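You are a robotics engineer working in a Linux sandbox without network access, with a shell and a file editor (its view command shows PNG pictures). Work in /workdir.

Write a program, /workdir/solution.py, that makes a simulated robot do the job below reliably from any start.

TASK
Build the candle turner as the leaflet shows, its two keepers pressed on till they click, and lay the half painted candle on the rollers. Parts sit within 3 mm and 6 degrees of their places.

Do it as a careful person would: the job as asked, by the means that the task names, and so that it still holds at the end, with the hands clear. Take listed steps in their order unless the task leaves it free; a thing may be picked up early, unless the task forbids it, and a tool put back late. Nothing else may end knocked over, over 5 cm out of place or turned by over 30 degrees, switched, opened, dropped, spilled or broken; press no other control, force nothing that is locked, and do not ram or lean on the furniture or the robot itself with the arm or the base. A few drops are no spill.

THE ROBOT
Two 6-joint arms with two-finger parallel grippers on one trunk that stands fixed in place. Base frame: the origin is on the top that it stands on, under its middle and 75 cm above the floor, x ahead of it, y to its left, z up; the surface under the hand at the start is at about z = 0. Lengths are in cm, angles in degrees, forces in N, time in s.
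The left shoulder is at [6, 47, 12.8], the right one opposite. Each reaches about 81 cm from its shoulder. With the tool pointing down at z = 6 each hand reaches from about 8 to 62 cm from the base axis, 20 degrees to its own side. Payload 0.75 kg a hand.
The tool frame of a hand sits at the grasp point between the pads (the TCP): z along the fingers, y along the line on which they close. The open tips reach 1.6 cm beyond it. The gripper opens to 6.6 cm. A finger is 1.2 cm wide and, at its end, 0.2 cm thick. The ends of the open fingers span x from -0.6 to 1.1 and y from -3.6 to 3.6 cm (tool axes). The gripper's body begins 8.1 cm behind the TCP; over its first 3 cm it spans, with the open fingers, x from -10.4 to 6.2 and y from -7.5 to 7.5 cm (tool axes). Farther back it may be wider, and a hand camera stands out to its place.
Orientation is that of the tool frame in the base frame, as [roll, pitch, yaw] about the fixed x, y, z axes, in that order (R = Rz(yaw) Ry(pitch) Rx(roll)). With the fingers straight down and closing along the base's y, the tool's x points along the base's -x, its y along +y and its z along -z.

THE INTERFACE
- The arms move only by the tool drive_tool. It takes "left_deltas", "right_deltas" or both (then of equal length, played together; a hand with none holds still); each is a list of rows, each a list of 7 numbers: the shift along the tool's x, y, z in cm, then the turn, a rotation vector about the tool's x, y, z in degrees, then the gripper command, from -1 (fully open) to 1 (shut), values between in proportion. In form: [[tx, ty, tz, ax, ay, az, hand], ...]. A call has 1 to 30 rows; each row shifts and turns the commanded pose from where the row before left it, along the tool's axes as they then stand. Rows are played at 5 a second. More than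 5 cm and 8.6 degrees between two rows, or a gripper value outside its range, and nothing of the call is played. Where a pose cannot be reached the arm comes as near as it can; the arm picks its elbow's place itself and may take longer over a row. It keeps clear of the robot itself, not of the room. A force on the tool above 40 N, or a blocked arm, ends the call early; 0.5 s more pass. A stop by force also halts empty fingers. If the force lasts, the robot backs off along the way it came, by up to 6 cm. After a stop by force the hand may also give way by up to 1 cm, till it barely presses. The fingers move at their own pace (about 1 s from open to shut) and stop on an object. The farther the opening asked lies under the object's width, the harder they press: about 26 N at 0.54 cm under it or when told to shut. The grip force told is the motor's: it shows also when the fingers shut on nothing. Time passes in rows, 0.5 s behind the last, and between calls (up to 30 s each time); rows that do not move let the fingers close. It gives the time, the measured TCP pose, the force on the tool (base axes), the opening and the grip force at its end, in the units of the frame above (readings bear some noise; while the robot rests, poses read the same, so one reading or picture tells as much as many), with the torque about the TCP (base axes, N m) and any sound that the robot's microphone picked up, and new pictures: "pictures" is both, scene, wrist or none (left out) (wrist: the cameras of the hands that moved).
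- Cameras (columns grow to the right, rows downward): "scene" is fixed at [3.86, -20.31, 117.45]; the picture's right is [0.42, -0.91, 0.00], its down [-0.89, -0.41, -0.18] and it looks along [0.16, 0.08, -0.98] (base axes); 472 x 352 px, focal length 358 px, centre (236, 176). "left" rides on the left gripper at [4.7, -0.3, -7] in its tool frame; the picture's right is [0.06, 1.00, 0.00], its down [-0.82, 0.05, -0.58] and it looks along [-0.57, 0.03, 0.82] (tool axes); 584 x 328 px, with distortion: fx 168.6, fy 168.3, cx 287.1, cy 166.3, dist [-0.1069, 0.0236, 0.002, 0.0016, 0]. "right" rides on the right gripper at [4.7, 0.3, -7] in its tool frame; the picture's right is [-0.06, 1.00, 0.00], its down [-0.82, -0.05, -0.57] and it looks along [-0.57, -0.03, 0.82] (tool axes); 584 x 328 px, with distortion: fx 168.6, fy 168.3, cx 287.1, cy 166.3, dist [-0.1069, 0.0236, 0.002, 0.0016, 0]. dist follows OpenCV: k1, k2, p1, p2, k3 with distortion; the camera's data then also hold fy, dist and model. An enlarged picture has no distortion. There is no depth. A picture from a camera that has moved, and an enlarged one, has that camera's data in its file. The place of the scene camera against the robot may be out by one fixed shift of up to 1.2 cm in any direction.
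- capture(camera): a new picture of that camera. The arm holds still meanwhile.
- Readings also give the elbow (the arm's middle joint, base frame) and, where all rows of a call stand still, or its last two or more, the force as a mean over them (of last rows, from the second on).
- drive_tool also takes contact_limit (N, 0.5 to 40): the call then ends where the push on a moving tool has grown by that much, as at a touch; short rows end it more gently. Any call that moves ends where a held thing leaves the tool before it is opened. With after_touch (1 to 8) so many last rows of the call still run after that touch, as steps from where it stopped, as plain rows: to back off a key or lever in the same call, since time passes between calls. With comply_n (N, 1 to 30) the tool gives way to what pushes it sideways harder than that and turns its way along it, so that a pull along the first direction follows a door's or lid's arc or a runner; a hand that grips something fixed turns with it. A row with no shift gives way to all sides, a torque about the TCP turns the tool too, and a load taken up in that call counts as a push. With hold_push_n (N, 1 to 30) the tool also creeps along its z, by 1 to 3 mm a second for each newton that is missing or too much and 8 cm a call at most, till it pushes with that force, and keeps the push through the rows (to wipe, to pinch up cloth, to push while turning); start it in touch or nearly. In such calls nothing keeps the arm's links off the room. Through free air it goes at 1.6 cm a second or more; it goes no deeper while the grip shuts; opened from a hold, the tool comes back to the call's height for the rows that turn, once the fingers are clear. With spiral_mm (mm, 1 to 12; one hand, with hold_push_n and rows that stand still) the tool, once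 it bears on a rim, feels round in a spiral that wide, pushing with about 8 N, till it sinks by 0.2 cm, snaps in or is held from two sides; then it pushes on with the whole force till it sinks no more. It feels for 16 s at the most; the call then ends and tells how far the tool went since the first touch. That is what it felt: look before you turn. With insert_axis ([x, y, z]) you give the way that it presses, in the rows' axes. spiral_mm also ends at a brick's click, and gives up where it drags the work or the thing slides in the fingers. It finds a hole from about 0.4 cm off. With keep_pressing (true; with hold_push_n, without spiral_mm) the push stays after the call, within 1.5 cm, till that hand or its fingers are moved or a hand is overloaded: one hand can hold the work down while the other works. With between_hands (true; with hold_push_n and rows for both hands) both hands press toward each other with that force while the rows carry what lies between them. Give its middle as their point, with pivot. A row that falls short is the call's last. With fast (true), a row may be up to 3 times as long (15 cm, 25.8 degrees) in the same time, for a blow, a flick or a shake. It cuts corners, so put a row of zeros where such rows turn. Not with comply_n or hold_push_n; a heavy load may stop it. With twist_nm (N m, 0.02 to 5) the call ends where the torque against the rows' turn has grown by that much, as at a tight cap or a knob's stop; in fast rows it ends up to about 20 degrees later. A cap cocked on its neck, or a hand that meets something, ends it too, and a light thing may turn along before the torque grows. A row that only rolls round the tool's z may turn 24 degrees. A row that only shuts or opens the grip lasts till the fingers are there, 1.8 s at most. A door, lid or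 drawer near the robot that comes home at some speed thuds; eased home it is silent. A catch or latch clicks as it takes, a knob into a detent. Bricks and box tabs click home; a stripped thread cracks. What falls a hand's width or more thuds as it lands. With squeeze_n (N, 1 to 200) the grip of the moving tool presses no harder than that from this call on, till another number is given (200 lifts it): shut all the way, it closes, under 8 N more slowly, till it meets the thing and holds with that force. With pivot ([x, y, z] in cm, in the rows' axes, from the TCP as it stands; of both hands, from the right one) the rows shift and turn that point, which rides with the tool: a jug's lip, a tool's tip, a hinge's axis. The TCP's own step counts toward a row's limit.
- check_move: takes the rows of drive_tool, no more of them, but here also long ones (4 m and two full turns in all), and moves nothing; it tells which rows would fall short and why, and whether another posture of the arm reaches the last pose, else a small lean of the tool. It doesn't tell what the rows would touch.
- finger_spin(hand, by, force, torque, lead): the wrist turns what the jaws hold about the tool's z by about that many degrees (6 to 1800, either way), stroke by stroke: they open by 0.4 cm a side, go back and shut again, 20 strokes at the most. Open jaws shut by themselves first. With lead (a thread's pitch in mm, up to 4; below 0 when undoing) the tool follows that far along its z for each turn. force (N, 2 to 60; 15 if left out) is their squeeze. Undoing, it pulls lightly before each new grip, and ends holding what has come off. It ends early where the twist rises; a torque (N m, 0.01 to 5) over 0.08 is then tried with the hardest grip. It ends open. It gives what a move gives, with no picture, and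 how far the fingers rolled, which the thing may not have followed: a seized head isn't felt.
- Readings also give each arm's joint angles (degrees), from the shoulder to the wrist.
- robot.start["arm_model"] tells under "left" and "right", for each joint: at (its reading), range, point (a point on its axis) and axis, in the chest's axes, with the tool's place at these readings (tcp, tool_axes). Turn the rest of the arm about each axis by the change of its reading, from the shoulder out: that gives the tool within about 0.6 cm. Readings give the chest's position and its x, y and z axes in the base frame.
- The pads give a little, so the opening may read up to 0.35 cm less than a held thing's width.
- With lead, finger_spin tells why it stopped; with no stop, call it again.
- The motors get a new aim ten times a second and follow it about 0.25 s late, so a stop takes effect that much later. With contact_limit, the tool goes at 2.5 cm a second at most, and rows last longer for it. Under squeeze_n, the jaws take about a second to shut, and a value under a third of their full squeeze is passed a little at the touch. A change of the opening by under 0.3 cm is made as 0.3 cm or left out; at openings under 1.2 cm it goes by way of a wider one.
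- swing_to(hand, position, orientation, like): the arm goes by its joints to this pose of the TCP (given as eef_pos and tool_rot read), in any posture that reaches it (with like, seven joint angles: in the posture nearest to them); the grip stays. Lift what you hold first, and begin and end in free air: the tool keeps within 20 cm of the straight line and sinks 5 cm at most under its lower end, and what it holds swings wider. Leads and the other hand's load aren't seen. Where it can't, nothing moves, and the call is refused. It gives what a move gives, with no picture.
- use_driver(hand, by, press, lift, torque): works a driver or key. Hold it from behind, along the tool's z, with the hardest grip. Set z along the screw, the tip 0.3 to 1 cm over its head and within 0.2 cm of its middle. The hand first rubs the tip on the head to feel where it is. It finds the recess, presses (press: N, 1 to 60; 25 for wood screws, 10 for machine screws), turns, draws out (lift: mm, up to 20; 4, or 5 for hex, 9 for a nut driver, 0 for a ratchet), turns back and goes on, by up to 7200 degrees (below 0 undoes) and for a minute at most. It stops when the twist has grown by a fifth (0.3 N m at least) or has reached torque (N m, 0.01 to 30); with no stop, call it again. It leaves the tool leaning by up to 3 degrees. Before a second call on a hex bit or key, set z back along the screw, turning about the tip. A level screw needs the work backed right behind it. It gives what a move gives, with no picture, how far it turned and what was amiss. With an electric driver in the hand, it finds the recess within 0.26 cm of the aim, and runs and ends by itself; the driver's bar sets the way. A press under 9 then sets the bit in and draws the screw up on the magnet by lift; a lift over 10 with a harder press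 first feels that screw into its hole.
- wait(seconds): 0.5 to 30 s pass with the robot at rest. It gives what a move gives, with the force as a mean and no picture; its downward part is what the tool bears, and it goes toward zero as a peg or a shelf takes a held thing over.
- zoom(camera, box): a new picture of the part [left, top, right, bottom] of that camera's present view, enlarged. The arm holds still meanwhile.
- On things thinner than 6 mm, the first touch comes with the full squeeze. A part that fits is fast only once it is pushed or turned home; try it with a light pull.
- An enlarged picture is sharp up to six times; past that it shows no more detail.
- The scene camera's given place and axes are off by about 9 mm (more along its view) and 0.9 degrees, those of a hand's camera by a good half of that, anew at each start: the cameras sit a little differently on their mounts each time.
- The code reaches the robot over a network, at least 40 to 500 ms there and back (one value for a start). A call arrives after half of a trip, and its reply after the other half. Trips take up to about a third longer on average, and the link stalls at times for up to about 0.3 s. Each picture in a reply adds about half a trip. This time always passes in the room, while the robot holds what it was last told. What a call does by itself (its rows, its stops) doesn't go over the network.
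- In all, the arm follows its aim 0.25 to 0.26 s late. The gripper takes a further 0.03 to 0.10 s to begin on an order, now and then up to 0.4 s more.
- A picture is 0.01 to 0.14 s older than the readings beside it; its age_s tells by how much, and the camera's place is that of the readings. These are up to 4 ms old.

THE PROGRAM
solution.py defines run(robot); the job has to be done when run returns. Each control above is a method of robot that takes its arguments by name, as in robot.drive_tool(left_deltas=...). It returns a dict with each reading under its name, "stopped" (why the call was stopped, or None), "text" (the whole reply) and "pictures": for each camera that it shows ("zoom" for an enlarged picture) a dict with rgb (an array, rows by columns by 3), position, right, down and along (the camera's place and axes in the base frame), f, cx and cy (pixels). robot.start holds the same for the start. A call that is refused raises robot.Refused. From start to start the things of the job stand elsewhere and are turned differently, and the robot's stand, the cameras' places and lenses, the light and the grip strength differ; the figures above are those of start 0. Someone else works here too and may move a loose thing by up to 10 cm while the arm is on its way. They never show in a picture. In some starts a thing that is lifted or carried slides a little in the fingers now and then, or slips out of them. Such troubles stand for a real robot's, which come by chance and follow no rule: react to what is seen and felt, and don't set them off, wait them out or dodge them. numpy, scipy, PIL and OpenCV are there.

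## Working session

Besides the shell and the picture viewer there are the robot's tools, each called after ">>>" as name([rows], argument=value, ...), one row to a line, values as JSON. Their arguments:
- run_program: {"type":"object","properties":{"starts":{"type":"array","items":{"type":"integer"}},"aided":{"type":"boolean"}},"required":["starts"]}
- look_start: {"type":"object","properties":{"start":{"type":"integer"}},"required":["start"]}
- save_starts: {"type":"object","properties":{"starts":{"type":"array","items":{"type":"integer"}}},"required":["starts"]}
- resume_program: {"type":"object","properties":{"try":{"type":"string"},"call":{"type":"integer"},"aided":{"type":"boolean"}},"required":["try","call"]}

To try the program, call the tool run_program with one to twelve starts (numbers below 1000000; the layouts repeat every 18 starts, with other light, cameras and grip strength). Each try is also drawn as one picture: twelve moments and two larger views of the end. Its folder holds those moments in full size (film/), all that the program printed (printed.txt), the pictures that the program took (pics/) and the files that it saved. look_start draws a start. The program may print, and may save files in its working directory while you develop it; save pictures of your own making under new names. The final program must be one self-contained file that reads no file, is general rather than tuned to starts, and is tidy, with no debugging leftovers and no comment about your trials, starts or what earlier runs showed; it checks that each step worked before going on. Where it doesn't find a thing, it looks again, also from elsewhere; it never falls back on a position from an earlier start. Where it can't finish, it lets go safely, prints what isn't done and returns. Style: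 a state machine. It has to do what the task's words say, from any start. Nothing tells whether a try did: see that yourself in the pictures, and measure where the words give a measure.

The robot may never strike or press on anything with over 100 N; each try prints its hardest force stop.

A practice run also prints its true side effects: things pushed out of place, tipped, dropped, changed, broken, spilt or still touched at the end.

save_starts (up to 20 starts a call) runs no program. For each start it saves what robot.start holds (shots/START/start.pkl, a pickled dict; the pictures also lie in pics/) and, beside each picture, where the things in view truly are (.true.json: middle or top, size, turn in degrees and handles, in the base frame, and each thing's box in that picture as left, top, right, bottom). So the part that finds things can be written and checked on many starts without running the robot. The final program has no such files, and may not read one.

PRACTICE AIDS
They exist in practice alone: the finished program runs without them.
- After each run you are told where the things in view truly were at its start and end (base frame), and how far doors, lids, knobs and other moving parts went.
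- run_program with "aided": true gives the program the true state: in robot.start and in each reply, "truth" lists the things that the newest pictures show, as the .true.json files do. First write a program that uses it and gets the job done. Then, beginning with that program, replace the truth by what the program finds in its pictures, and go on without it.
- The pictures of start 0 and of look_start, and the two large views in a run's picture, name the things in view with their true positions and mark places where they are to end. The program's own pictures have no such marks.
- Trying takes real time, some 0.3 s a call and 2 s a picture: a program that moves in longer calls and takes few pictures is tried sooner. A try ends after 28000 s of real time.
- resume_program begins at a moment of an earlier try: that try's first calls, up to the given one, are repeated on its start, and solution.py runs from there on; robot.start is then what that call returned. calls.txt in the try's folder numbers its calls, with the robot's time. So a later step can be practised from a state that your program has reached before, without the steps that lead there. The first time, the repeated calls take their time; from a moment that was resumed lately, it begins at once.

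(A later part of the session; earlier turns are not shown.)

```bash
cd /workdir && cat src/a_head.py src/j_machine.py
```

```text
"""Builds the candle turner: posts, rollers, keepers, hand rest, lacquer pot, candle.

Every part and the kit board are known as solid models. Pictures are matched to these
models, which tells where the cameras, the fingers and the parts truly are. A state
machine fetches one part after the other, steers it over its seat by sight, presses it
home and checks the result before it goes on. Lengths are in cm, forces in N.
"""
import itertools

import cv2
import numpy as np
from scipy.optimize import linprog
from scipy.spatial.transform import Rotation

# ----------------------------------------------------------------------------- poses

EX, EY, EZ = np.eye(3)
RAD = np.pi / 180


def unit(v):
    return np.asarray(v, float) / (np.linalg.norm(v) + 1e-12)


def turn(axis, degrees):
    return Rotation.from_rotvec(unit(axis) * degrees * RAD).as_matrix()


def rotvec(R):
    return Rotation.from_matrix(R[:3, :3]).as_rotvec()


def pose(p=(0, 0, 0), R=None):
    T = np.eye(4)
    T[:3, 3] = p
    if R is not None:
        T[:3, :3] = R
    return T


def inv(T):
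    return pose(-T[:3, :3].T @ T[:3, 3], T[:3, :3].T)


def apply(T, points):
    return np.asarray(points, float) @ T[:3, :3].T + T[:3, 3]


def shifted(T, d):
    return pose(T[:3, 3] + d, T[:3, :3])


def nudged(T, step, pivot):
    """T shifted by step[:3] and turned by step[3:] about pivot, both in outer axes."""
    R = Rotation.from_rotvec(step[3:]).as_matrix()
    return pose(R @ (T[:3, 3] - pivot) + pivot + step[:3], R @ T[:3, :3])


def gap(A, B, at=(0, 0, 0)):
    """The shift of the point `at` and the turn that take pose B to pose A."""
    return np.r_[apply(A, at) - apply(B, at), rotvec(A[:3, :3] @ B[:3, :3].T)]


def angle(A, B):
    return np.linalg.norm(rotvec(A[:3, :3] @ B[:3, :3].T)) / RAD


def blend(A, B, t):
    return nudged(A, gap(B, A) * t, A[:3, 3])


# ----------------------------------------------------------------------------- the job


LAM = 0.5


class Part(Body):
    """A part of the kit; T is None while its place isn't known."""

    def __init__(self, kind):
        super().__init__(kind.shape, None)
        self.kind, self.misses = kind, []
        self.seated = self.tumbled = self.lost = False


class Dropped(Exception):
    """The part has left the fingers."""


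class Builder:
    """The state machine. Each state is a method that returns the next state."""

    PATIENCE = 16

    def __init__(self, robot):
        self.arms = {side: Arm(robot, side) for side in ("left", "right")}
        self.scene = SceneCamera(robot)
        self.steps = leaflet()
        self.parts = [Part(step.kind) for step in self.steps]
        self.base = Body(BASE, np.eye(4))
        self.kit = [Body(BOARD, np.eye(4)), self.base]
        self.stand = None
        self.board = Ground(self.kit)
        self.arm = self.step = self.part = self.hold = self.target = None
        self.ready, self.holding = set(), False

    def run(self):
        state = self.set_up
        while state:
            try:
                state = state()
            except Dropped:
                state = self.recover

    def retry(self, state, weight=1):
        """The state to go on with after a setback, unless the step has had too many."""
        self.step.setbacks += weight
        if self.step.setbacks < self.PATIENCE:
            return state
        return self.put_back if self.holding else self.finish

    # ---- what is where

    def others(self):
        """Everything that is known, but for the part in work."""
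        return [*self.kit, self.stand] + [p for p in self.parts if p.T is not None and p is not self.part]

    def everything(self):
        lying = self.part is not None and self.part.T is not None and not self.holding
        return self.others() + [self.part] * lying

    def ground(self):
        return Ground([p for p in self.others() if isinstance(p, Part) and p.seated] + [self.stand], self.board)

    @property
    def load(self):
        return Body(self.part.shape, self.arm.tool @ self.hold.grip)

    def look(self, at, zoom=1.3):
        """A picture from the working hand, its pose corrected against the kit."""
        arm = self.arm
        view = arm.picture(zoom, at)
        if self.holding:
            view.load = [Body(self.part.shape, inv(arm.mount) @ self.hold.grip)]
        arm.cast = balance(view, self.everything())
        view.sure = arm.calibrate(view, self.kit, self.everything())
        return view

    def overview(self):
        """Enlarged pictures of the whole workplace from the scene camera."""
        spots = [np.array([x, y, 1.0]) for x in (-18, 6) for y in (-26, 1, 28)]
        views = [self.scene.picture(self.scene.zoom_for(40, p), p) for p in spots]
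        for view in views:
            view.limbs = [Body(b.shape, inv(view.T) @ b.T) for arm in self.arms.values() for b in arm.limbs()]
        return views

    def seek(self, views):
        """Searches the views for the part in work; true if it is found."""
        part = self.part
        T, quality = search(part.kind, views, self.others(), self.ground(), part.kind.hypotheses(part.tumbled), part.misses)
        part.T = T if quality > (0.2 if part.lost else 0.5) else None
        return part.T is not None

    def seek_below(self):
        return self.seek([self.look(apply(self.arm.tool, [2, 0, 8]), 1.0)])

    # ---- moves

    def travel(self, goal):
        """Takes the working hand up, across and down to a pose, no higher than it has to."""
        arm, start = self.arm, self.arm.tool
        points = np.r_[PALM[::2], finger_points(max(arm.jaw, arm.opening))[::2]]
        if self.holding:
            points = np.r_[points, apply(self.hold.grip, self.part.kind.hull)]
        bodies = self.everything()
        for level in min(start[2, 3], goal[2, 3]) + np.arange(0, 20, 1.5):
            a, b = (shifted(T, max(level - T[2, 3], 0) * EZ) for T in (start, goal))
            poses = [a] + [arm.true(q) for q in arm.route(a, b, 2.5)]
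            swept = np.concatenate([apply(T, points) for T in poses])
            if clearance(swept, bodies) > 1.6 and swept[:, 2].min() > 5.2:
                break
        arm.move(*([a, b] if a[2, 3] > start[2, 3] + 0.01 else [b]))
        self.check_hold()
        if b[2, 3] > goal[2, 3] + 0.01:
            self.move(goal, pace=1.8)

    def move(self, goal, pace=1.0, **options):
        reply = self.arm.move(goal, pace=pace, **options)
        self.check_hold()
        return reply

    def rise(self, height, pace=1.3):
        self.move(shifted(self.arm.tool, height * EZ), pace)
        if not self.arm.synced:
            self.arm.sync()

    def check_hold(self):
        if self.holding and self.arm.opening < self.hold.width - 0.6:
            raise Dropped

    def park(self):
        if self.arm:
            self.travel(self.arm.stand @ self.arm.park)
            self.arm = None

    def use(self, arm):
        """Makes an arm the working one; on its first use it learns where it truly is."""
        if arm is not self.arm:
            self.park()
            self.arm = arm
        if arm.side in self.ready:
            return
        spots = {"right": [((-6, -10, 16), 0, 10), ((-3, 2, 14), 40, 10), ((-2, -6, 13), -10, -5)],
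                 "left": [((-6, 20, 17), -30, 10), ((-3, 16, 16), -60, 20), ((-8, 18, 14), -20, 15)]}[arm.side]
        good, mounted = 0, False
        for spot in spots * 2:
            self.travel(tool_pose(*spot))
            mounted = mounted or arm.find_mount()
            good += self.look(apply(arm.tool, [2, 0, 8])).sure
            if good == 3:
                break
        self.ready.add(arm.side)

    def down_to(self, height, pace=0.3, free=False):
        """Lowers the part toward a height over its target and tells where it has got to from there."""
        self.move(self.hold.tool_for(shifted(self.target, height * EZ)), pace=pace, free=free)
        return gap(self.load.T, self.target)[:3]

    def feel_round(self):
        """Has the part, which stands on a rim, feel for the way in."""
        arm = self.arm
        arm.drive([arm.aim] * 3, hold_push_n=8, spiral_mm=4, insert_axis=(-arm.tool[2, :3]).tolist())
        self.check_hold()
        arm.sync()

    def bear_down(self, tool, forces):
        """Pushes harder and harder at a pose of the tool till there is a click or it sinks too far."""
        arm, aim = self.arm, tool
        for force in forces:
            drift = gap(arm.tool, tool, TIP)
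            if arm.clicks or drift[2] < -0.35:
                break
            aim = nudged(aim, -0.6 * drift * [1, 1, 0, 1, 1, 1], apply(tool, TIP))
            arm.push(aim, force)
            self.check_hold()

    def let_go(self):
        """Opens the fingers as far as there is room, and draws them off the part."""
        arm, hold = self.arm, self.hold
        self.part.T, self.holding = self.load.T, False
        arm.grip(hold.width + max(room_to_open(hold, self.part.kind, self.part.T, self.others()), 0.6))
        if arm.opening < arm.jaw - 0.25:
            arm.grip(hold.width + 0.1)
        self.rise_clear()

    def rise_clear(self):
        """Lifts the empty hand till its fingers have room to open wide, and opens them."""
        points = apply(self.arm.tool, np.concatenate([finger_points(o) for o in (0, 2.2, 4.4, OPEN)]))
        heights = (h for h in np.arange(1, 9, 0.5) if clearance(points + h * EZ, self.everything()) > 0.6)
        self.rise(next(heights, 9), 0.7)
        self.arm.jaw = OPEN
        self.rise(2.5)

    def look_at_load(self):
        return self.look(self.load.centre, 1.0 if self.part.shape.size > 6 else 1.4)

    def feel_load(self, view, margin):
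        """Finds from a picture whether the part has slid or turned in the fingers.

        A change is believed where it fits better by the margin.
        """
        tool = view.T @ inv(self.arm.mount)
        held = Body(self.part.shape, tool @ self.hold.grip)
        pinch, axes = apply(tool, PINCH), np.kron(np.eye(2), tool[:3, :3])
        bodies, view.load = self.others(), []
        colours = Evidence(view, bodies)
        area = len(colours.cover(held)) + 50

        def fit_with(slide, twist, reach, guess=np.zeros(6)):
            doubt = np.diag([slide, 0.03, slide, *np.array([0.15, 1, 0.15]) * twist * RAD]) ** 2
            fit = match([view], [held], bodies, axes @ doubt @ axes.T, pinch, reach=reach, guess=axes @ guess)
            fit.merit += LAM * colours.cover(Body(held.shape, fit.move @ held.T)).sum() / area
            return fit

        fit = prefer([fit_with(0.005, 0.05, [4]), fit_with(0.1, 2, [10, 6, 4])], margin)
        if fit.found < 0.85:
            starts = [np.array([x, 0, z, 0, a * RAD, 0]) for x, z, a in
                      [(0, 0, a) for a in (0, -7, 7, -15, 15, -25, 25)] + [(-0.7, 0, 0), (0.7, 0, 0), (0, 0.6, 0)]]
            wide = max((fit_with(0.6, 12, [14, 7, 4], start) for start in starts), key=lambda f: f.merit)
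            fit = prefer([fit, wide], 0.08)
        if fit.found > 0.35:
            self.hold.grip = inv(tool) @ fit.move @ held.T
        view.load = [Body(held.shape, inv(self.arm.mount) @ self.hold.grip)]
        return fit.found

    def find_seat(self, view):
        """Finds from a picture where the base, which has some play, and with it the seat truly is."""
        others = [b for b in self.others() if b is not self.base]
        fit = match([view], [Body(BASE, np.eye(4))], others, [0.08, 0.08, 0.01, 1e-4, 1e-4, 0.3 * RAD],
                    np.zeros(3), reach=(6, 4))
        if fit.found > 0.5:
            self.base.T = fit.move
        self.target = self.base.T @ self.seat

    def find_pins(self, view):
        """Moves the target with the post under it, which may lean in its slot."""
        post = self.step.on.part
        upright = Body(post.shape, self.base.T @ self.step.on.seat)
        others = [b for b in self.others() if b is not post]
        fit = match([view], [upright], others, [0.04, 0.03, 0.01, 1.5 * RAD, 0.3 * RAD, 0.4 * RAD],
                    upright.T[:3, 3], reach=(8, 5, 4))
        if fit.found > 0.5:
            post.T = fit.move @ upright.T
            self.target = fit.move @ self.target

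    def miss(self, T):
        """How far a pose of the part is from its seat: sideways, upward, and in degrees."""
        kind, seat = self.part.kind, self.base.T @ self.step.seat
        d = apply(T, kind.shape.centre) - apply(seat, kind.shape.centre)
        if kind.spin is None:
            off = min(angle(T, S) for S in kind.alike(seat))
        else:
            along = (T[:3, :3] @ kind.spin) @ kind.spin
            off = np.arccos(min(abs(along) if kind.twin else along, 1)) / RAD
        return np.linalg.norm(d[:2]), d[2], off

    # ---- states

    def set_up(self):
        """Clears the view, finds the kit and takes stock of the parts."""
        for arm in self.arms.values():
            arm.sync()
            arm.move(arm.park)
        kit = self.scene.find_kit(self.kit)
        if kit is None:
            print("The kit's board could not be found.")
            return None
        self.stand = Body(STAND, inv(kit))
        for arm in self.arms.values():
            arm.stand = inv(kit)
        views = self.overview()
        for self.part in sorted(self.parts, key=lambda p: -p.shape.size):
            self.seek(views)
        return self.choose

    def choose(self):
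        """Takes up the first step that is still open, once all parts have been looked for."""
        self.step = next((s for s in self.steps if s.part is None), None)
        if self.step is None:
            return self.finish
        home = self.step.seat[:3, 3] * [1, 3, 1]
        loose = sorted((p for p in self.parts if p.kind is self.step.kind and not p.seated),
                       key=lambda p: np.inf if p.T is None else np.linalg.norm(p.centre - home))
        self.part = next((p for p in self.parts if p.T is None and not p.lost), loose[0])
        return self.find if self.part.T is None else self.prepare

    def find(self):
        """Looks for the part: from where the hand is, from the scene camera, then from several places."""
        part = self.part
        part.T = None
        if self.arm and self.seek_below():
            return self.choose
        self.park()
        if self.seek(self.overview()):
            return self.choose
        for side, spots in (("right", [(-2, -24), (-4, 0), (-20, -8)]), ("left", [(-4, 26), (-20, 24)])):
            self.use(self.arms[side])
            for x, y in spots:
                self.travel(tool_pose((x, y, 20), 0, 5))
                if self.seek_below():
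                    return self.choose
        part.misses, part.tumbled, part.lost = [], True, True
        return self.retry(self.choose, 4)

    def prepare(self):
        """Decides how to take the part and where to."""
        way = plan(self.step, self.part.T, self.arms, self.others())
        if way is None:
            self.part.misses.append(self.part.centre)
            self.arms["right"].barred = []
            return self.retry(self.find, 2)
        self.hold, self.target, self.final = way
        self.seat = self.target
        return self.approach

    def approach(self):
        """Brings the open hand over the part and makes sure of its place."""
        part, hold = self.part, self.hold
        self.use(hold.arm)
        self.arm.jaw = OPEN
        self.travel(shifted(hold.tool_for(part.T), 7 * EZ))
        ground, planned = self.ground(), part.T
        for height in (2.5, 0):
            T, found = refine(part.kind, part.T, [self.look(part.centre)], self.others(), ground, 0.25 + 0.14 * height)
            if found < (0.35 if part.misses else 0.55):
                if height == 0:
                    self.rise(6)
                self.arm.grip(OPEN)
                part.misses.append(part.centre)
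                return self.retry(self.find)
            part.T = T
            if np.linalg.norm(gap(T, planned)[:3]) > 1.5 or angle(T, planned) > 15:
                return self.retry(self.prepare)
            self.arm.jaw = hold.opening
            self.move(shifted(hold.tool_for(part.T), height * EZ), pace=1.2 if height else 0.8)
        return self.grasp

    def grasp(self):
        """Shuts the fingers on the part and lifts it."""
        arm, hold = self.arm, self.hold
        if arm.tool[2, 3] < hold.tool_for(self.part.T)[2, 3] + 0.45:
            arm.grip(0, rows=3)
            if -0.45 < arm.opening - hold.width < 0.3:
                off = gap(inv(arm.tool) @ self.part.T, hold.grip, apply(inv(hold.grip), PINCH))
                hold.grip = nudged(hold.grip, off * [1, 0, 1, 0, 1, 0], PINCH)
                self.holding = True
                self.rise(2.5)
                return self.bring if self.final else self.set_down
            arm.grip(hold.opening)
        arm.barred.append(hold.tool_for(self.part.T))
        self.rise_clear()
        return self.retry(self.find)

    def put_back(self):
        """Picks a free place for a part that won't go in, so that it can be taken afresh."""
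        kind, hold, bodies = self.part.kind, self.hold, self.others()
        places, drawbacks = resting_places(kind, self.load.T, 0, bodies, self.arm)
        order = np.argsort(drawbacks + strain(self.arm, hold.tool_for(np.array(places))))
        roomy = (i for i in order[:50] if room_to_open(hold, kind, shifted(places[i], 0.1 * EZ), bodies))
        self.target = places[next(roomy, order[0])]
        return self.set_down

    def set_down(self):
        """Puts the part down at a place from which it can be taken better."""
        self.travel(self.hold.tool_for(shifted(self.target, 2.5 * EZ)))
        self.feel_load(self.look_at_load(), 0.04)
        self.down_to(0.6, 0.6, free=True)
        self.down_to(-0.1)
        self.let_go()
        self.part.T = self.board.settle(self.part.kind, self.part.T)
        return self.retry(self.prepare)

    def bring(self):
        """Brings the part over its seat and lines it up by sight."""
        step = self.step
        self.travel(self.hold.tool_for(shifted(self.target, step.aside + (step.entry + 2) * EZ)))
        view = self.look_at_load()
        self.feel_load(view, -0.05 if step.tries % 2 else 0.04)
        self.find_seat(view)
        if step.on:
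            self.find_pins(view)
        self.down_to(step.entry + 1.0, 0.7, free=True)
        view = self.look_at_load()
        self.feel_load(view, 0.1)
        if not step.on:
            self.find_seat(view)
        for height in (0.55, 0.45, 0.35, 0.3, 0.25):
            if np.linalg.norm(self.down_to(step.entry + height, free=True)[:2]) < 0.06 + 0.1 * (step.drop > 0):
                break
        return self.insert

    def sink(self):
        """Lowers the part into its seat by stages. False as soon as it stays behind."""
        step = self.step
        floor = step.drop or -0.15
        now = min(gap(self.load.T, self.target)[2], step.entry)
        for height in np.unique(np.maximum(now - np.array([0.45, 0.85, 2]), floor))[::-1]:
            if self.down_to(height)[2] > max(height, 0) + 0.3:
                return False
        return True

    def insert(self):
        """Lowers the part into its seat, feeling for the way in where that is needed."""
        step = self.step
        self.arm.clicks = 0
        home = self.sink()
        if not home and step.firm:
            self.bear_down(self.hold.tool_for(shifted(self.target, 0.2 * EZ)), [step.firm])
            home = gap(self.load.T, self.target)[2] < 0.4
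        if not home and step.tries >= step.feel:
            self.feel_round()
            home = self.arm.clicks > 0 or self.sink()
        if home and step.on:
            self.bear_down(self.hold.tool_for(self.target), (7, 11, 15, 19))
            step.clicked = self.arm.clicks > 0
            self.target = shifted(self.base.T @ self.seat, gap(self.load.T, self.target)[2] * EZ)
            self.down_to(0)
        else:
            self.feel_load(self.look_at_load(), 0.08)
            sideways, high, off = self.miss(self.load.T)
            if not home or high > step.drop + 0.4 or off > 3.5:
                self.rise(step.entry + 0.8 - high, 0.6)
                step.tries += 1
                return self.retry(self.bring if step.tries % 4 else self.put_back)
        self.let_go()
        return self.check

    def check(self):
        """Looks whether the part sits in its place."""
        part, step = self.part, self.step
        views, above = [], self.arm.tool
        for aside in ((0, 0, 0), (-4, 3, 2), (1, -4, 2)):
            if views:
                self.move(shifted(above, aside), 1.5)
            views.append(self.look(part.centre, 1.0 if part.shape.size > 6 else 1.4))
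            self.find_seat(views[-1])
            body = Body(part.shape, self.target)
            fit = match(views, [body], self.others(), [0.3, 0.3, 0.15, 2 * RAD, 2 * RAD, 2 * RAD], body.centre,
                        reach=(10, 6, 4))
            part.T = fit.move @ body.T
            sideways, high, off = self.miss(part.T)
            if fit.found > 0.4 and sideways < 0.45 and abs(high) < 0.3 and off < 4:
                if step.on and not step.clicked:
                    return self.retry(self.press)
                part.T, part.seated, step.part = self.target, True, part
                return self.choose
        if step.on and fit.found > 0.4 and sideways < 0.45 and off < 8:
            return self.retry(self.press, 2)
        return self.retry(self.prepare if fit.found > 0.6 else self.find)

    def press(self):
        """Presses a keeper home with the tips of the shut fingers."""
        arm, step = self.arm, self.step
        top = self.hold.tool_for(self.target)
        top = shifted(top, apply(self.target, (0, 0, self.part.shape.high[2])) - apply(top, TIP))
        arm.grip(0.2, rows=3)
        self.move(shifted(top, 1.0 * EZ))
        self.move(shifted(top, 0.3 * EZ), 0.3)
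        self.move(shifted(top, -0.1 * EZ), 0.3, free=False)
        arm.clicks = 0
        self.bear_down(top, (10, 16, 22, 28))
        step.presses += 1
        step.clicked = arm.clicks > 0 or step.presses >= 3
        self.rise_clear()
        return self.check

    def recover(self):
        """After a drop: clears the hand and has the part looked for."""
        self.holding = False
        self.part.T, self.part.tumbled = None, True
        self.arm.grip(OPEN)
        self.rise(5)
        return self.retry(self.find)

    def finish(self):
        self.park()
        for step in self.steps:
            if step.part is None:
                print("Not done:", step.name)


def run(robot):
    Builder(robot).run()
```

```bash
cd /workdir && cat src/f_arm.py src/g_scene.py
```

```text
# ----------------------------------------------------------------------------- an arm

# By how much each joint trails its aim: through friction, friction under load, and the load itself.
FRICTION = np.array([0.15, 0.08, 0.44, 0.13, 0.2, 0.18]) * RAD
LOAD_FRICTION = np.array([0.0, 0.6, 0.0, 0.0, 0.0, 0.0]) * RAD
DROOP = np.array([0.0, 0.94, 0.47, 0.45, 0.45, 0.0]) * RAD
GIVE = np.array([1.3, 0.22, 0.25, 4.0, 1.5, 4.0]) * RAD  # and how far it gives to one N m


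class Arm:
    """One arm. Its poses are true ones in the kit's frame, unless they are called read or aim.

    What lies between the readings and the truth (the camera's mount, the joints' offsets and
    sag, the stand's place) is learnt from pictures with a Kalman filter.
    """

    def __init__(self, robot, side):
        self.robot, self.side = robot, side
        start = robot.start
        self.links = Linkage(start["arm_model"][side], np.array(start["chest position"]))
        self.clicks = 0
        self.note(start)
        self.frame = start["pictures"][side]
        self.given_mount = inv(self.read) @ camera_pose(self.frame)
        self.mount, self.stand = self.given_mount.copy(), np.eye(4)
        self.offset, self.sag = np.zeros(6), np.zeros(6)
        self.doubt = np.diag(np.r_[[0.6] * 3, [0.5 * RAD] * 3, np.array([1, 1, 1, 3, 3, 3]) * RAD,
                                   1.3, 1.3, 0.3, np.array([0.3, 0.3, 0.7, 0.01, 0.4, 0.4, 0.6, 0.6, 0.01]) * RAD] ** 2)
        self.drift = np.diag(np.r_[[0] * 6, [0.03 * RAD] * 6, [0.015] * 3, [0] * 9] ** 2)
        self.aim, self.synced = self.read.copy(), False
        self.heading, self.bias = np.zeros(6), np.zeros((2, 6))
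        self.jaw, self.barred = OPEN, []
        self.cast = np.zeros(2)
        self.park = tool_pose((26, 52 if side == "left" else -52, 25), 0)

    def note(self, reply):
        s = self.side
        R = Rotation.from_euler("xyz", reply[s + "_tool_rot"], degrees=True).as_matrix()
        self.read = pose(reply[s + "_eef_pos"], R)
        self.opening, self.force = reply[s + "_gripper_width"], np.array(reply[s + "_contact_force"])
        self.clicks += any(word in reply["text"].partition("heard:")[2] for word in ("snap", "click"))
        return reply

    # ---- from readings to the truth and back

    def load(self, q):
        """The weight that each joint bears, in proportion."""
        T, axes, points = self.links.chain(q)
        hand = (points[4] + T[:3, 3]) / 2
        lever = hand - points
        lever[1:3] += 0.7 * ((points[2] + points[4]) / 2 - points[1:3])
        return (np.cross(lever, -EZ) * axes).sum(1) / [1, 60, 40, 10, 10, 10]

    def true(self, q):
        return self.stand @ self.links.tool(q + self.offset + self.sag * self.load(q))

    def joints_for(self, T):
        q = self.links.joints(inv(self.stand) @ T) - self.offset
        return q - self.sag * self.load(q)

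    def margin(self, T):
        return self.links.margin(inv(self.stand) @ T)

    @property
    def q(self):
        return self.links.joints(self.read)

    @property
    def tool(self):
        return self.true(self.q)

    @property
    def shoulder(self):
        return apply(self.stand, self.links.shoulder)

    def limbs(self):
        """Rough bodies for the upper arm, the forearm and the hand."""
        T, _, points = self.links.chain(self.q)
        ends = apply(self.stand, [*points[1:4], T[:3, 3]])
        return [Body(Shape(rod("unknown", 2, (-3, np.linalg.norm(b - a)), 5, lines=False)),
                     pose(a, Rotation.align_vectors([b - a], [EZ])[0].as_matrix())) for a, b in zip(ends, ends[1:])]

    def sensitivity(self):
        """How the camera's pose changes with each thing that is learnt."""
        q, T = self.q, self.tool
        eye, R = apply(T, self.mount[:3, 3]), T[:3, :3]
        _, axes, points = self.links.chain(q + self.offset)
        axes, points = axes @ self.stand[:3, :3].T, apply(self.stand, points)
        joints = np.r_[np.cross(axes, eye - points).T, axes.T]
        stand = np.eye(6)
        stand[:3, 3:] = np.cross(np.eye(3), eye - self.shoulder).T
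        return np.c_[np.kron(np.eye(2), R), joints, stand, joints * self.load(q)]

    def learn(self, J, spread, correction, covariance):
        gain = self.doubt @ J.T @ np.linalg.inv(spread)
        step = gain @ correction
        self.doubt = self.doubt - gain @ (spread - covariance) @ gain.T + self.drift
        self.mount = nudged(self.mount, step[:6], self.mount[:3, 3])
        self.offset, self.sag = self.offset + step[6:12], self.sag + step[18:]
        self.stand = nudged(self.stand, step[12:18], self.shoulder)

    # ---- pictures

    def picture(self, zoom=1.0, at=None):
        """A picture, enlarged round the point `at`."""
        p = self.frame
        size = np.array(p["rgb"].shape[1::-1], float)
        middle = size / 2
        if at is not None:
            d = apply(inv(self.tool @ self.mount), at)
            xy = np.clip(d[:2] / max(d[2], 1.0), -1.5, 1.5)
            middle = [p["cx"], p["cy"]] + p["f"] * xy * (1 - 0.08 * min(xy @ xy, 2))
        half = size / zoom / 2
        middle = np.clip(middle, half, size - half)
        box = [int(round(v)) for v in (*(middle - half), *(middle + half))]
        picture = self.robot.zoom(camera=self.side, box=box)["pictures"]["zoom"]
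        self.read = camera_pose(picture) @ inv(self.given_mount)
        view = View(picture, self.tool @ self.mount)
        view.cast, view.limbs = self.cast, [Body(finger_shape(self.opening), inv(self.mount))]
        return view

    def find_mount(self):
        """Learns from the open fingers' outline how the camera sits on the hand; true if that is clear."""
        view = self.picture(1.6, self.tool[:3, 3])
        fingers, view.limbs = view.riders, []
        J = self.sensitivity() * (np.arange(len(self.doubt)) < 6)
        spread = J @ self.doubt @ J.T + np.diag([0.01] * 3 + [0.03 * RAD] * 3) ** 2
        fits = [match([view], fingers, [Body(BACKDROP, self.tool)], spread, view.eye, True, (60, 14, 8, 4),
                      guess=np.r_[depth * view.T[:3, 2], 0, 0, 0]) for depth in np.arange(-1.5, 2.6, 0.5)]
        fit = max(fits, key=lambda f: f.found)
        if fit.found > 0.8:
            self.learn(J, spread, gap(inv(fit.move) @ view.T, view.T), fit.covariance)
        return fit.found > 0.8

    def calibrate(self, view, targets, others):
        """Matches bodies whose places are sure. If they show, corrects the view and learns from it."""
        J = self.sensitivity()
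        spread = J @ self.doubt @ J.T + np.diag([0.035] * 3 + [0.1 * RAD] * 3) ** 2
        sigma = np.sqrt(np.diag(spread))
        pixels = 2.5 * view.f * (sigma[3:].max() + sigma[:3].max() / 15)
        reach = [r for r in (50, 24, 14) if r < 2 * pixels] + [8, 4]
        fit = match([view], targets, others, spread, view.eye, True, reach)
        if fit.found < 0.62:
            guess = rough_move(view, others, spread + np.diag([0.2] * 3 + [0.6 * RAD] * 3) ** 2)
            again = match([view], targets, others, spread, view.eye, True, (14, 8, 4), guess)
            fit = prefer([fit, again], 0.05)
        if fit.found < 0.5 or fit.count < 25:
            return False
        T = inv(fit.move) @ view.T
        self.learn(J, spread, gap(T, view.T), fit.covariance)
        view.T = T
        return True

    # ---- moves

    def reaches(self, T):
        """Whether the tool can get down to a pose. Near the robot's own body that has to be asked."""
        room = STAND.distance(apply(inv(self.stand) @ T, PALM)).min()
        if room < 3.5 or any(angle(T, B) < 12 and np.linalg.norm(gap(T, B)[:3]) < 2 for B in self.barred):
            return False
        if room > 9:
            return True
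        above = shifted(T, 12 * EZ)
        path = self.route(self.tool, above, 10)[-20:] + self.route(above, T, 8)
        path += [self.joints_for(shifted(T, 0.7 * d)) for d in (EX, EY, -EX, -EY, -EZ)]
        poses = [self.aim] + [self.links.tool(q) for q in path]
        rows = [row(A, B, -1.0) for A, B in zip(poses, poses[1:])]
        try:
            return "fall short" not in self.robot.check_move(**{self.side + "_deltas": rows})["text"]
        except self.robot.Refused:
            return False

    def drive(self, poses, **options):
        """Plays rows that take the aim through the poses (given as read)."""
        hand = float(np.clip(1 - 2 * self.jaw / OPEN, -1, 1))
        rows = []
        for T in poses:
            d = gap(T, self.aim)
            n = int(max(np.linalg.norm(d[:3]) / 4.8, np.linalg.norm(d[3:]) / RAD / 8.3)) + 1
            start = self.aim
            for i in range(n):
                goal = blend(start, T, (i + 1) / n)
                rows.append(row(self.aim, goal, hand))
                self.aim = goal
        for i in range(0, len(rows), 30):
            reply = self.note(self.robot.drive_tool(**{self.side + "_deltas": rows[i:i + 30]}, **options))
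            if reply["stopped"]:
                break
        astray = np.abs(self.links.joints(self.aim) - self.q).max() > 7 * RAD
        if reply["stopped"] or "hold_push_n" in options or astray:
            self.aim, self.synced = self.links.tool(self.q + self.lag(self.q, 0)), False
        return reply

    def lag(self, q, heading):
        """How far the joints rest behind their aim after moving in the given directions."""
        share, load = (1 + heading) / 2, self.load(q)
        friction = (FRICTION + LOAD_FRICTION * np.abs(load)) * heading
        return friction - DROOP * load + (1 - share) * self.bias[0] + share * self.bias[1]

    def sync(self):
        """Gives the arm an absolute aim, since a stop leaves the present one in doubt."""
        T = self.links.tool(self.q + self.lag(self.q, 0))
        angles = Rotation.from_matrix(T[:3, :3]).as_euler("xyz", degrees=True)
        try:
            self.note(self.robot.swing_to(hand=self.side, position=T[:3, 3].tolist(), orientation=angles.tolist()))
        except self.robot.Refused:
            return
        self.aim, self.synced, self.heading, self.bias = T, True, np.zeros(6), np.zeros((2, 6))

    def follow(self, path, free=True, **options):
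        """Takes the joints along a path of readings, making up for their friction.

        What a move through free air falls short by is added to the next one.
        """
        last = self.q
        far = np.abs(path[-1] - last).max() > 8 * RAD
        self.bias *= 0.3 if far else 1.0
        aims = []
        for q in path:
            self.heading = np.clip(self.heading + (q - last) / (0.04 * RAD), -1, 1)
            aims.append(self.links.tool(q + self.lag(q, self.heading)))
            last = q
        reply = self.drive(aims, **options)
        if free and not reply["stopped"]:
            short = np.clip(last - self.q, -0.6 * RAD, 0.6 * RAD) * (0.4 if far else 0.7)
            self.bias += short * np.array([self.heading < -0.9, self.heading > 0.9])
            self.bias = np.clip(self.bias, -0.8 * RAD, 0.8 * RAD)
        return reply

    def route(self, start, goal, pace):
        """Readings from one pose to another: straight if it is near, else round by the joints."""
        q0, q1 = self.joints_for(start), self.joints_for(goal)
        d = gap(goal, start)
        near = np.linalg.norm(d[:3]) < 16 and np.linalg.norm(d[3:]) < 20 * RAD
        length = max(np.linalg.norm(d[:3]), np.linalg.norm(d[3:]) / RAD / 2, np.abs(q1 - q0).max() / RAD / 2.5)
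        n = int(length / pace * 1.2) + 1 + (length > pace)
        t = np.arange(1, n + 1) / n
        t = t - 0.12 * np.sin(2 * np.pi * t) * (np.abs(t - 0.5) * 2) ** 0.5
        if near:
            return [self.joints_for(blend(start, goal, s)) for s in t]
        poses = [self.true(q0 + (q1 - q0) * s) for s in t]
        for T, s in zip(poses, t):
            T[2, 3] = max(T[2, 3], start[2, 3] + d[2] * s)
        return [self.joints_for(T) for T in poses]

    def move(self, *goals, pace=3.0, **options):
        path, start = [], self.tool
        for goal in goals:
            path += self.route(start, goal, pace)
            start = goal
        return self.follow(path, **options)

    def push(self, goal, force):
        """Pushes straight down at a pose, making up for the way that the joints give."""
        q = self.joints_for(goal)
        T, axes, points = self.links.chain(q)
        give = GIVE * (np.cross(axes, apply(T, TIP) - points) @ (-force * EZ)) / 100
        return self.follow([q + share * give for share in (0.75, 1, 1, 1)], free=False)

    def grip(self, opening, rows=2, **options):
        self.jaw = min(opening, OPEN)
        return self.drive([self.aim] * rows, **options)


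def row(start, goal, hand):
    step = inv(start) @ goal
    return [*map(float, step[:3, 3]), *map(float, rotvec(step) / RAD), hand]


def tool_pose(p, yaw=0.0, lean=0.0):
    """Fingers down, turned by yaw about the vertical; the tips lean ahead by `lean`."""
    return pose(p, turn(EZ, yaw) @ np.diag([-1.0, 1.0, -1.0]) @ turn(EY, -lean))


# ----------------------------------------------------------------------------- the scene camera


def balance(view, bodies):
    """Sets the view's colour cast from the blue mat, where enough of that shows."""
    pixels, _ = pixel_grid(view, 16)
    on_mat = trace(bodies + view.riders, view.eye, view.rays(pixels))[2] == MATERIAL["mat"]
    tone = tones(view.colours(pixels[on_mat])) - TONE[MATERIAL["mat"]]
    tone = tone[(np.abs(tone) < [0.5, 0.13, 0.11]).all(1)]
    if len(tone) > 30:
        view.cast = 0.8 * np.median(tone[:, 1:], axis=0)
    return view.cast


def find_board(view):
    """The kit's pose in the view's frame, roughly: where a board would cover the most blue."""
    x, y = np.meshgrid(np.arange(-10, 90, 0.5), np.arange(-85, 85, 0.5), indexing="ij")
    pixels = view.project(np.stack([x, y, np.full_like(x, BOARD_TOP)], -1).reshape(-1, 3))[0]
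    tone = tones(view.colours(pixels))
    blue = (np.abs(tone - TONE[MATERIAL["mat"]]) < [0.6, 0.13, 0.11]).all(1)
    bare = (tone[:, 1] > 0.12) & (tone[:, 2] > 0.15)
    vote = ((blue - 1.0 * bare) * view.shows(pixels)).reshape(x.shape).astype(np.float32)
    best = (-np.inf, None)
    for yaw in range(-20, 21, 2):
        stamp = np.zeros((171, 171), np.float32)
        cv2.fillConvexPoly(stamp, np.int32(np.round(cv2.boxPoints(((85, 85), (152, 68), -yaw)))), 1.0)
        score = cv2.filter2D(vote, -1, stamp, borderType=cv2.BORDER_CONSTANT)
        i = np.unravel_index(score.argmax(), score.shape)
        if score[i] > best[0]:
            best = (score[i], pose((x[i], y[i], 0), turn(EZ, yaw)) @ pose((-np.mean(BOARD_X), 0, 0)))
    return best[1]


class SceneCamera:
    """The fixed camera; T is its pose in the kit's frame once that is found."""

    def __init__(self, robot):
        self.robot = robot
        self.frame = View(robot.start["pictures"]["scene"])
        self.given, self.cast = self.frame.T.copy(), np.zeros(2)

    def picture(self, zoom=1.0, at=(0, 0, 0)):
        half = self.frame.size / zoom / 2
        middle = np.clip(self.frame.project(at)[0][0], half, self.frame.size - half)
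        box = [int(round(v)) for v in (*(middle - half), *(middle + half))]
        view = View(self.robot.zoom(camera="scene", box=box)["pictures"]["zoom"], self.frame.T)
        view.cast = self.cast
        return view

    def zoom_for(self, width, at):
        """The enlargement at which the picture's height spans `width` round a point."""
        far = np.linalg.norm(self.frame.eye - at)
        return float(np.clip(self.frame.size[1] * far / self.frame.f / width, 1, 6))

    def find_kit(self, kit):
        """Finds the kit's pose in the robot's frame, or None, and the camera's own in the kit's."""
        view = self.picture()
        self.frame.T = view.T = inv(find_board(view)) @ self.given
        self.cast = balance(view, kit)
        fit = match([view], kit, [], [1.5, 1.5, 0.5, 0.5 * RAD, 0.5 * RAD, 2 * RAD], np.zeros(3), True)
        self.frame.T = inv(fit.move) @ view.T
        views = [self.picture(self.zoom_for(42, p), p) for p in np.array([[0, y, 1] for y in (-22, 0, 22)])]
        fit = match(views, kit, [], [0.5, 0.5, 0.5, 0.5 * RAD, 0.5 * RAD, RAD], np.zeros(3), True, (10, 6, 4))
        self.frame.T = inv(fit.move) @ self.frame.T
        if fit.found < 0.3:
            return None
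        T = self.given @ inv(self.frame.T)
        return pose(T[:3, 3] * [1, 1, 0], turn(EZ, rotvec(T)[2] / RAD))
```

```bash
cd /workdir && cat src/h_search.py src/i_plan.py
```

```text
# ----------------------------------------------------------------------------- finding parts


def stance_pose(up, yaw=0.0):
    """A pose in which the part's axis `up` points upward."""
    R = np.eye(3) if up[2] > 0.5 else turn(EX, 180) if up[2] < -0.5 else turn(np.cross(up, EZ), 90)
    return pose(R=turn(EZ, yaw) @ R)


class Ground:
    """The height of whatever a part could lie on."""

    LOW, HIGH, CELL = np.array([-38.0, -42.0]), np.array([24.0, 52.0]), 0.25

    def __init__(self, bodies, under=None):
        x, y = (np.arange(a, b, self.CELL) + self.CELL / 2 for a, b in zip(self.LOW, self.HIGH))
        eye = np.array([0, 0, 1e4])
        rays = np.stack(np.meshgrid(x, y, 0.0, indexing="ij"), -1).reshape(-1, 3) - eye
        rays /= np.linalg.norm(rays, axis=1)[:, None]
        height = eye[2] + np.minimum(trace(bodies, eye, rays)[0], 2e4) * rays[:, 2]
        self.height = np.maximum(height.reshape(len(x), len(y)), 0 if under is None else under.height)

    def below(self, points):
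        k = np.clip(((points[..., :2] - self.LOW) / self.CELL).astype(int), 0, np.array(self.height.shape) - 1)
        return self.height[k[..., 0], k[..., 1]]

    def covers(self, points):
        return ((points[..., :2] > self.LOW) & (points[..., :2] < self.HIGH)).all(-1)

    def settle(self, kind, T):
        """The pose in which a part comes to rest when it is let down from about T."""
        T = kind.tidy(T)
        for bed in kind.beds:
            d = (T[:3, 3] - bed[:3, 3]) * [1, 0 if kind.spin is EY and abs(T[1, 3] - bed[1, 3]) < 3 else 1, 1]
            if np.linalg.norm(d) < 0.7 and min(T[2, 2], abs(T[0, 0])) > 0.98:
                return pose([*T[:2, 3], bed[2, 3]], turn(EZ, np.arctan2(T[1, 0], T[0, 0]) / RAD))
        points = apply(T, kind.points[kind.normals @ T[2, :3] < -0.65])
        middle = apply(T, kind.points.mean(0))
        d = points - middle
        rise = self.below(points) - points[:, 2]
        tilt = (0, 0) if kind.spin is EZ and abs(T[2, 2]) < 0.5 else (-0.4, 0.4)
        ahead = unit(T[:3, 1] * [1, 1, 0]) if kind.spin is EY else EX
        side = np.cross(EZ, ahead)
        rest = linprog([1, 0, 0], -np.c_[np.ones(len(d)), d @ ahead, d @ side], -rise,
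                       bounds=[(None, None), tilt, (0, 0) if kind.spin is EY else tilt])
        lift, a, b = rest.x
        return nudged(T, np.r_[0, 0, lift, b * ahead - a * side], middle)


class Evidence:
    """For each spot of a view: how much likelier each material is than what is expected there."""

    STEP = 3

    def __init__(self, view, bodies):
        self.view = view
        pixels, size = pixel_grid(view, self.STEP)
        self.rays = view.rays(pixels)
        depth, _, material, _, _ = trace(bodies + view.riders, view.eye, self.rays)
        tone = tones(view.colours(pixels))
        like = np.stack([view.likeness(tone, m).reshape(size) for m in range(len(MATERIALS))])
        material = material.reshape(size)
        near = np.stack([cv2.dilate(np.uint8(material == m), np.ones((3, 3))) for m in range(len(MATERIALS))])
        self.odds = np.log((like + 0.02) / ((like * near).max(0) + 0.02)).astype(np.float32).clip(-2, 2.5)
        self.depth = depth.reshape(size)

    def score(self, kind, R, places):
        """The mean odds over the faces that a part would show at each of the places."""
        points, normals, materials = kind.marks
        d = places[:, None] + points @ R.T - self.view.eye
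        far = np.linalg.norm(d, axis=-1)
        facing = np.maximum(-(d * (normals @ R.T)).sum(-1) / far, 0)
        pixels = self.view.project(d.reshape(-1, 3) + self.view.eye)[0].reshape(*far.shape, 2)
        u, v = np.moveaxis(np.clip((pixels / self.STEP).astype(int), 0, np.array(self.depth.shape[::-1]) - 1), -1, 0)
        shown = facing * self.view.shows(pixels) * (far < self.depth[v, u] + 0.6)
        return (self.odds[materials, v, u] * shown).sum(1) / (0.7 * shown.sum(1) + 0.3 * facing.sum(1))

    def cover(self, body):
        """The odds at all the spots that a body would cover."""
        depth, _, material, _, _ = trace([body], self.view.eye, self.rays)
        k = np.flatnonzero(depth < self.depth.ravel())
        return self.odds.reshape(len(MATERIALS), -1)[material[k], k]

    def guesses(self, kind, ground, stances):
        """Likely poses of a part, as (score, pose)."""
        odds = self.odds[np.unique(kind.materials)].max(0)
        odds = cv2.blur(odds, (3, 3)).ravel()
        k = np.flatnonzero((odds > 0.35) & np.isfinite(self.depth.ravel()) & (self.rays[:, 2] < -0.2))
        k = k[np.argsort(-odds[k])]
        found = [(self.score(kind, np.eye(3), T[None, :3, 3])[0] + 0.5, T) for T in kind.beds]
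        for up in stances:
            half = np.abs(up) @ (kind.shape.high - kind.shape.low) / 2
            seeds = self.view.eye + self.rays[k] * (self.depth.ravel()[k] + half / self.rays[k, 2])[:, None]
            seeds = seeds[ground.covers(seeds)]
            seeds = seeds[np.sort(np.unique(np.round(seeds[:, :2] / 0.5), axis=0, return_index=True)[1])][:700]
            if not len(seeds):
                continue
            even = kind.twin and abs(up[2]) > 0.5
            step = 360 if kind.spin is EZ and up[2] else 7.5 if kind.shape.size > 6 else 15
            for yaw in np.arange(0, 180 if even else 360, step):
                R = stance_pose(up, yaw)[:3, :3]
                places = seeds - R @ kind.shape.centre
                under = kind.points[kind.normals @ up < -0.85] @ R.T
                places[:, 2] = (ground.below(places[:, None] + under) - under[:, 2]).max(1)
                score = self.score(kind, R, places)
                found += [(score[i] - 0.15 * (up[2] < 0.5), pose(places[i], R)) for i in np.argsort(-score)[:3]]
        return found


def refine(kind, T, views, bodies, ground, spread=0.6):
    """Fits a part that lies near T to the views. Gives its pose and the share of its lines found.

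    The part is taken to rest on the ground, unless it fits clearly better otherwise.
    """
    def fit_from(T, sideways, upward, tilt):
        body = Body(kind.shape, T)
        scale = max(v.f / np.linalg.norm(v.eye - body.centre) for v in views)
        reach = [r for r in (28, 14) if r < 3 * sideways * scale] + [7, 4]
        fit = match(views, [body], bodies, [sideways, sideways, upward, tilt * RAD, tilt * RAD, 0.15 * sideways],
                    body.centre, reach=reach)
        fit.T = kind.tidy(fit.move @ T)
        return fit

    rough = fit_from(ground.settle(kind, T), spread, 0.1, 2)
    fits = [fit_from(ground.settle(kind, rough.T), 0.2, 0.02, 0.5)]
    if fits[0].found < 0.8:
        fits += [fit_from(start, spread, 0.3, 5) for start in (rough.T, T)]
    fit = prefer(fits, 0.08)
    return fit.T, fit.found * min(fit.count / 20, 1)


def search(kind, views, bodies, ground, stances, misses):
    """The pose that fits best of all in the views, or None, and how well it fits.

    Places near two of the earlier misses are left out.
    """
    evidence = [Evidence(v, bodies) for v in views]
    guesses = sorted((g for e in evidence for g in e.guesses(kind, ground, stances)), key=lambda g: -g[0])
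    tried, best = [], (None, 0.0)
    for score, T in guesses:
        if score < 0.25 or len(tried) == 5:
            break
        middle = apply(T, kind.shape.centre)
        taken = clearance(middle[None], bodies) < -0.3 or sum(np.linalg.norm(middle - p) < 2 for p in misses) > 1
        if taken or any(np.linalg.norm(middle - p) < 2.5 and up @ T[2, :3] > 0.5 for p, up in tried):
            continue
        tried.append((middle, T[2, :3]))
        seen = [e for e in evidence if e.view.shows(e.view.project(middle)[0][0])]
        if seen:
            T, found = refine(kind, T, [e.view for e in seen], bodies, ground)
            score = max(e.score(kind, T[:3, :3], T[None, :3, 3])[0] for e in seen) - 0.15 * (T[2, 2] < 0.5)
            if found > 0.35 and found * score > best[1] and clearance(apply(T, [kind.shape.centre]), bodies) > -0.3:
                best = (T, found * score)
    return best


# ----------------------------------------------------------------------------- planning a grasp


class Hold:
    """A way to hold a part: `grip` is its pose in the tool's frame."""

    def __init__(self, arm, grip, axis, width, cost):
        self.arm, self.grip, self.axis, self.width, self.cost = arm, grip, axis, width, cost
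        self.opening = OPEN

    def tool_for(self, T):
        return T @ inv(self.grip)


def strain(arm, tools):
    """How awkward poses of the tool are for an arm; infinite if it can't work there."""
    above = tools.copy()
    above[..., 2, 3] += 7
    margin = np.minimum(arm.margin(tools), arm.margin(above) + 5)
    tilt = np.arccos(np.clip(-tools[..., 2, 2], -1, 1)) / RAD
    roll = arm.links.joints(inv(arm.stand) @ tools)[..., 5]
    cost = (tilt / 30) ** 2 + (np.maximum(25 - margin, 0) / 15) ** 2 + 0.04 * roll ** 2
    return np.where((margin > 4) & (tilt < 58) & (np.abs(tools[..., 2, 1]) < 0.35), cost, np.inf)


def room_for(tool, opening, bodies, load):
    """How freely a hand can come down to a pose round its load; it can't below zero."""
    lifts = np.array([0, 1, 2.5, 5])[:, None, None] * EZ
    fingers = (apply(tool, finger_points(opening)) + lifts).reshape(-1, 3)
    return min(clearance(fingers, bodies) - 0.1, clearance(apply(tool, PALM), [*bodies, load]) - 0.6)


def holds(kind, T, arms):
    """All ways in which the arms could pinch a part that lies at T."""
    for (point, axis, width, drawback), side in itertools.product(kind.grips, SIDES):
        y = side * T[:3, :3] @ axis
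        if abs(y[2]) < 0.33:
            z = unit(y * y[2] - EZ)
            tools = np.array([pose(apply(T, point), np.c_[np.cross(y, z), y, z] @ turn(EY, lean)) @ pose(-PINCH)
                              for lean in np.arange(-52.5, 53, 7.5)])
            for arm in arms:
                for tool, cost in zip(tools, strain(arm, tools)):
                    if cost < np.inf:
                        yield Hold(arm, inv(tool) @ T, axis, width, cost + drawback)


def room_to_open(hold, kind, T, bodies):
    """By how much the fingers can let go of a part at T; 0 if they have no room at all."""
    tool, load = hold.tool_for(T), Body(kind.shape, T)
    spreads = [s for s in (1.6, 1.2, 0.8, 0.1) if hold.width + s <= OPEN]
    return next((s for s in spreads if room_for(tool, hold.width + s, bodies, load) > 0), 0)


def transfers(kind, T, targets, drawbacks, arms, bodies, release):
    """The ways to take a part from T to one of the targets, as (cost, hold, target), best first."""
    options = list(holds(kind, T, arms))
    if not options or not len(targets):
        return
    targets = np.array(targets)
    costs = np.array([h.cost + drawbacks + strain(h.arm, h.tool_for(targets)) for h in options])
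    fits = {}
    for i, j in zip(*np.unravel_index(np.argsort(costs, axis=None)[:1500], costs.shape)):
        hold, target = options[i], targets[j]
        if costs[i, j] == np.inf:
            return
        if i not in fits:
            openings = (min(hold.width + extra, OPEN) for extra in (1.8, 1.2, 0.7))
            fits[i] = next((o for o in openings if room_for(hold.tool_for(T), o, bodies, Body(kind.shape, T)) > 0), 0)
            hold.opening = fits[i]
            fits[i] = fits[i] and hold.arm.reaches(hold.tool_for(T))
        if (fits[i] and room_to_open(hold, kind, shifted(target, release * EZ), bodies)
                and hold.arm.reaches(hold.tool_for(target))):
            yield costs[i, j], hold, target


def resting_places(kind, T, turns, bodies, arm):
    """Poses on clear parts of the board that are so many quarter turns from upright, and their drawbacks."""
    ups = [up for up, n in kind.stances if n == turns]
    raised = [Body(Shape(*[s for s in b.shape.filled if s.corners[:, 2].max() > 1 or b.shape is not BOARD]), b.T)
              for b in bodies]
    targets = [S for bed in kind.beds for S in kind.alike(bed)
               if kind.spin is EY and clearance(apply(bed, kind.hull), [b for b in bodies if b.shape is not BOARD]) > 1]
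    drawbacks = [-2.0] * len(targets)
    for x, y in itertools.product(np.arange(-13, 15, 3.0), np.arange(-34, 35, 3.0)):
        spot = np.array([x, y, BOARD_TOP])
        room = clearance(spot[None] + 0.2 * EZ, raised)
        ease = strain(arm, tool_pose(spot + 3 * EZ)[None])[0]
        if room < 3.5 or ease == np.inf or np.linalg.norm(spot - arm.shoulder) < 25:
            continue
        for up, yaw in itertools.product(ups, range(0, 360, 360 if kind.spin is EZ and turns != 1 else 30)):
            S = stance_pose(up, yaw)
            S = shifted(S, spot - apply(S, kind.shape.centre) * [1, 1, 0] - apply(S, kind.shape.corners).min(0) * EZ)
            if room > kind.shape.size + 1.5 or clearance(apply(S, kind.hull), raised) > 1.5:
                more = kind.alike(S) if up[2] < 0.5 or kind.spin is EZ else [S]
                targets += more
                drawbacks += [ease + 4 / room + np.linalg.norm(spot - T[:3, 3]) / 40
                              + max(abs(x - 0.5) - 11, 0) / 3] * len(more)
    return targets, np.array(drawbacks)


def plan(step, T, arms, bodies):
    """How to move a part on from T: (hold, target, whether that is its seat), or None.

    The right hand does the fitting. A part that it can't take well as it lies is first set
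    down at a better place.
    """
    kind, fitter = step.kind, arms["right"]

    def direct(T):
        seats = kind.alike(step.seat)
        return next(transfers(kind, T, seats, 0, [fitter], bodies, step.drop + 0.2), (np.inf, None, None))

    def relays(T, turns):
        return transfers(kind, T, *resting_places(kind, T, turns, bodies, fitter), arms.values(), bodies, 0.1)

    turns = kind.turns(T)
    cost, hold, seat = (np.inf, None, None) if turns else direct(T)
    good = 1.0 if step.on else 4.0
    if cost > good:
        for _, relay, place in itertools.islice(relays(T, max(turns - 1, 0)), 25):
            if turns > 1 or direct(place)[0] < min(cost - 0.5, 2 * good):
                return relay, place, False
    if turns:
        for _, relay, place in itertools.islice(relays(T, turns), 10):
            if next(relays(place, turns - 1), None):
                return relay, place, False
    return (hold, seat, True) if hold else None
```

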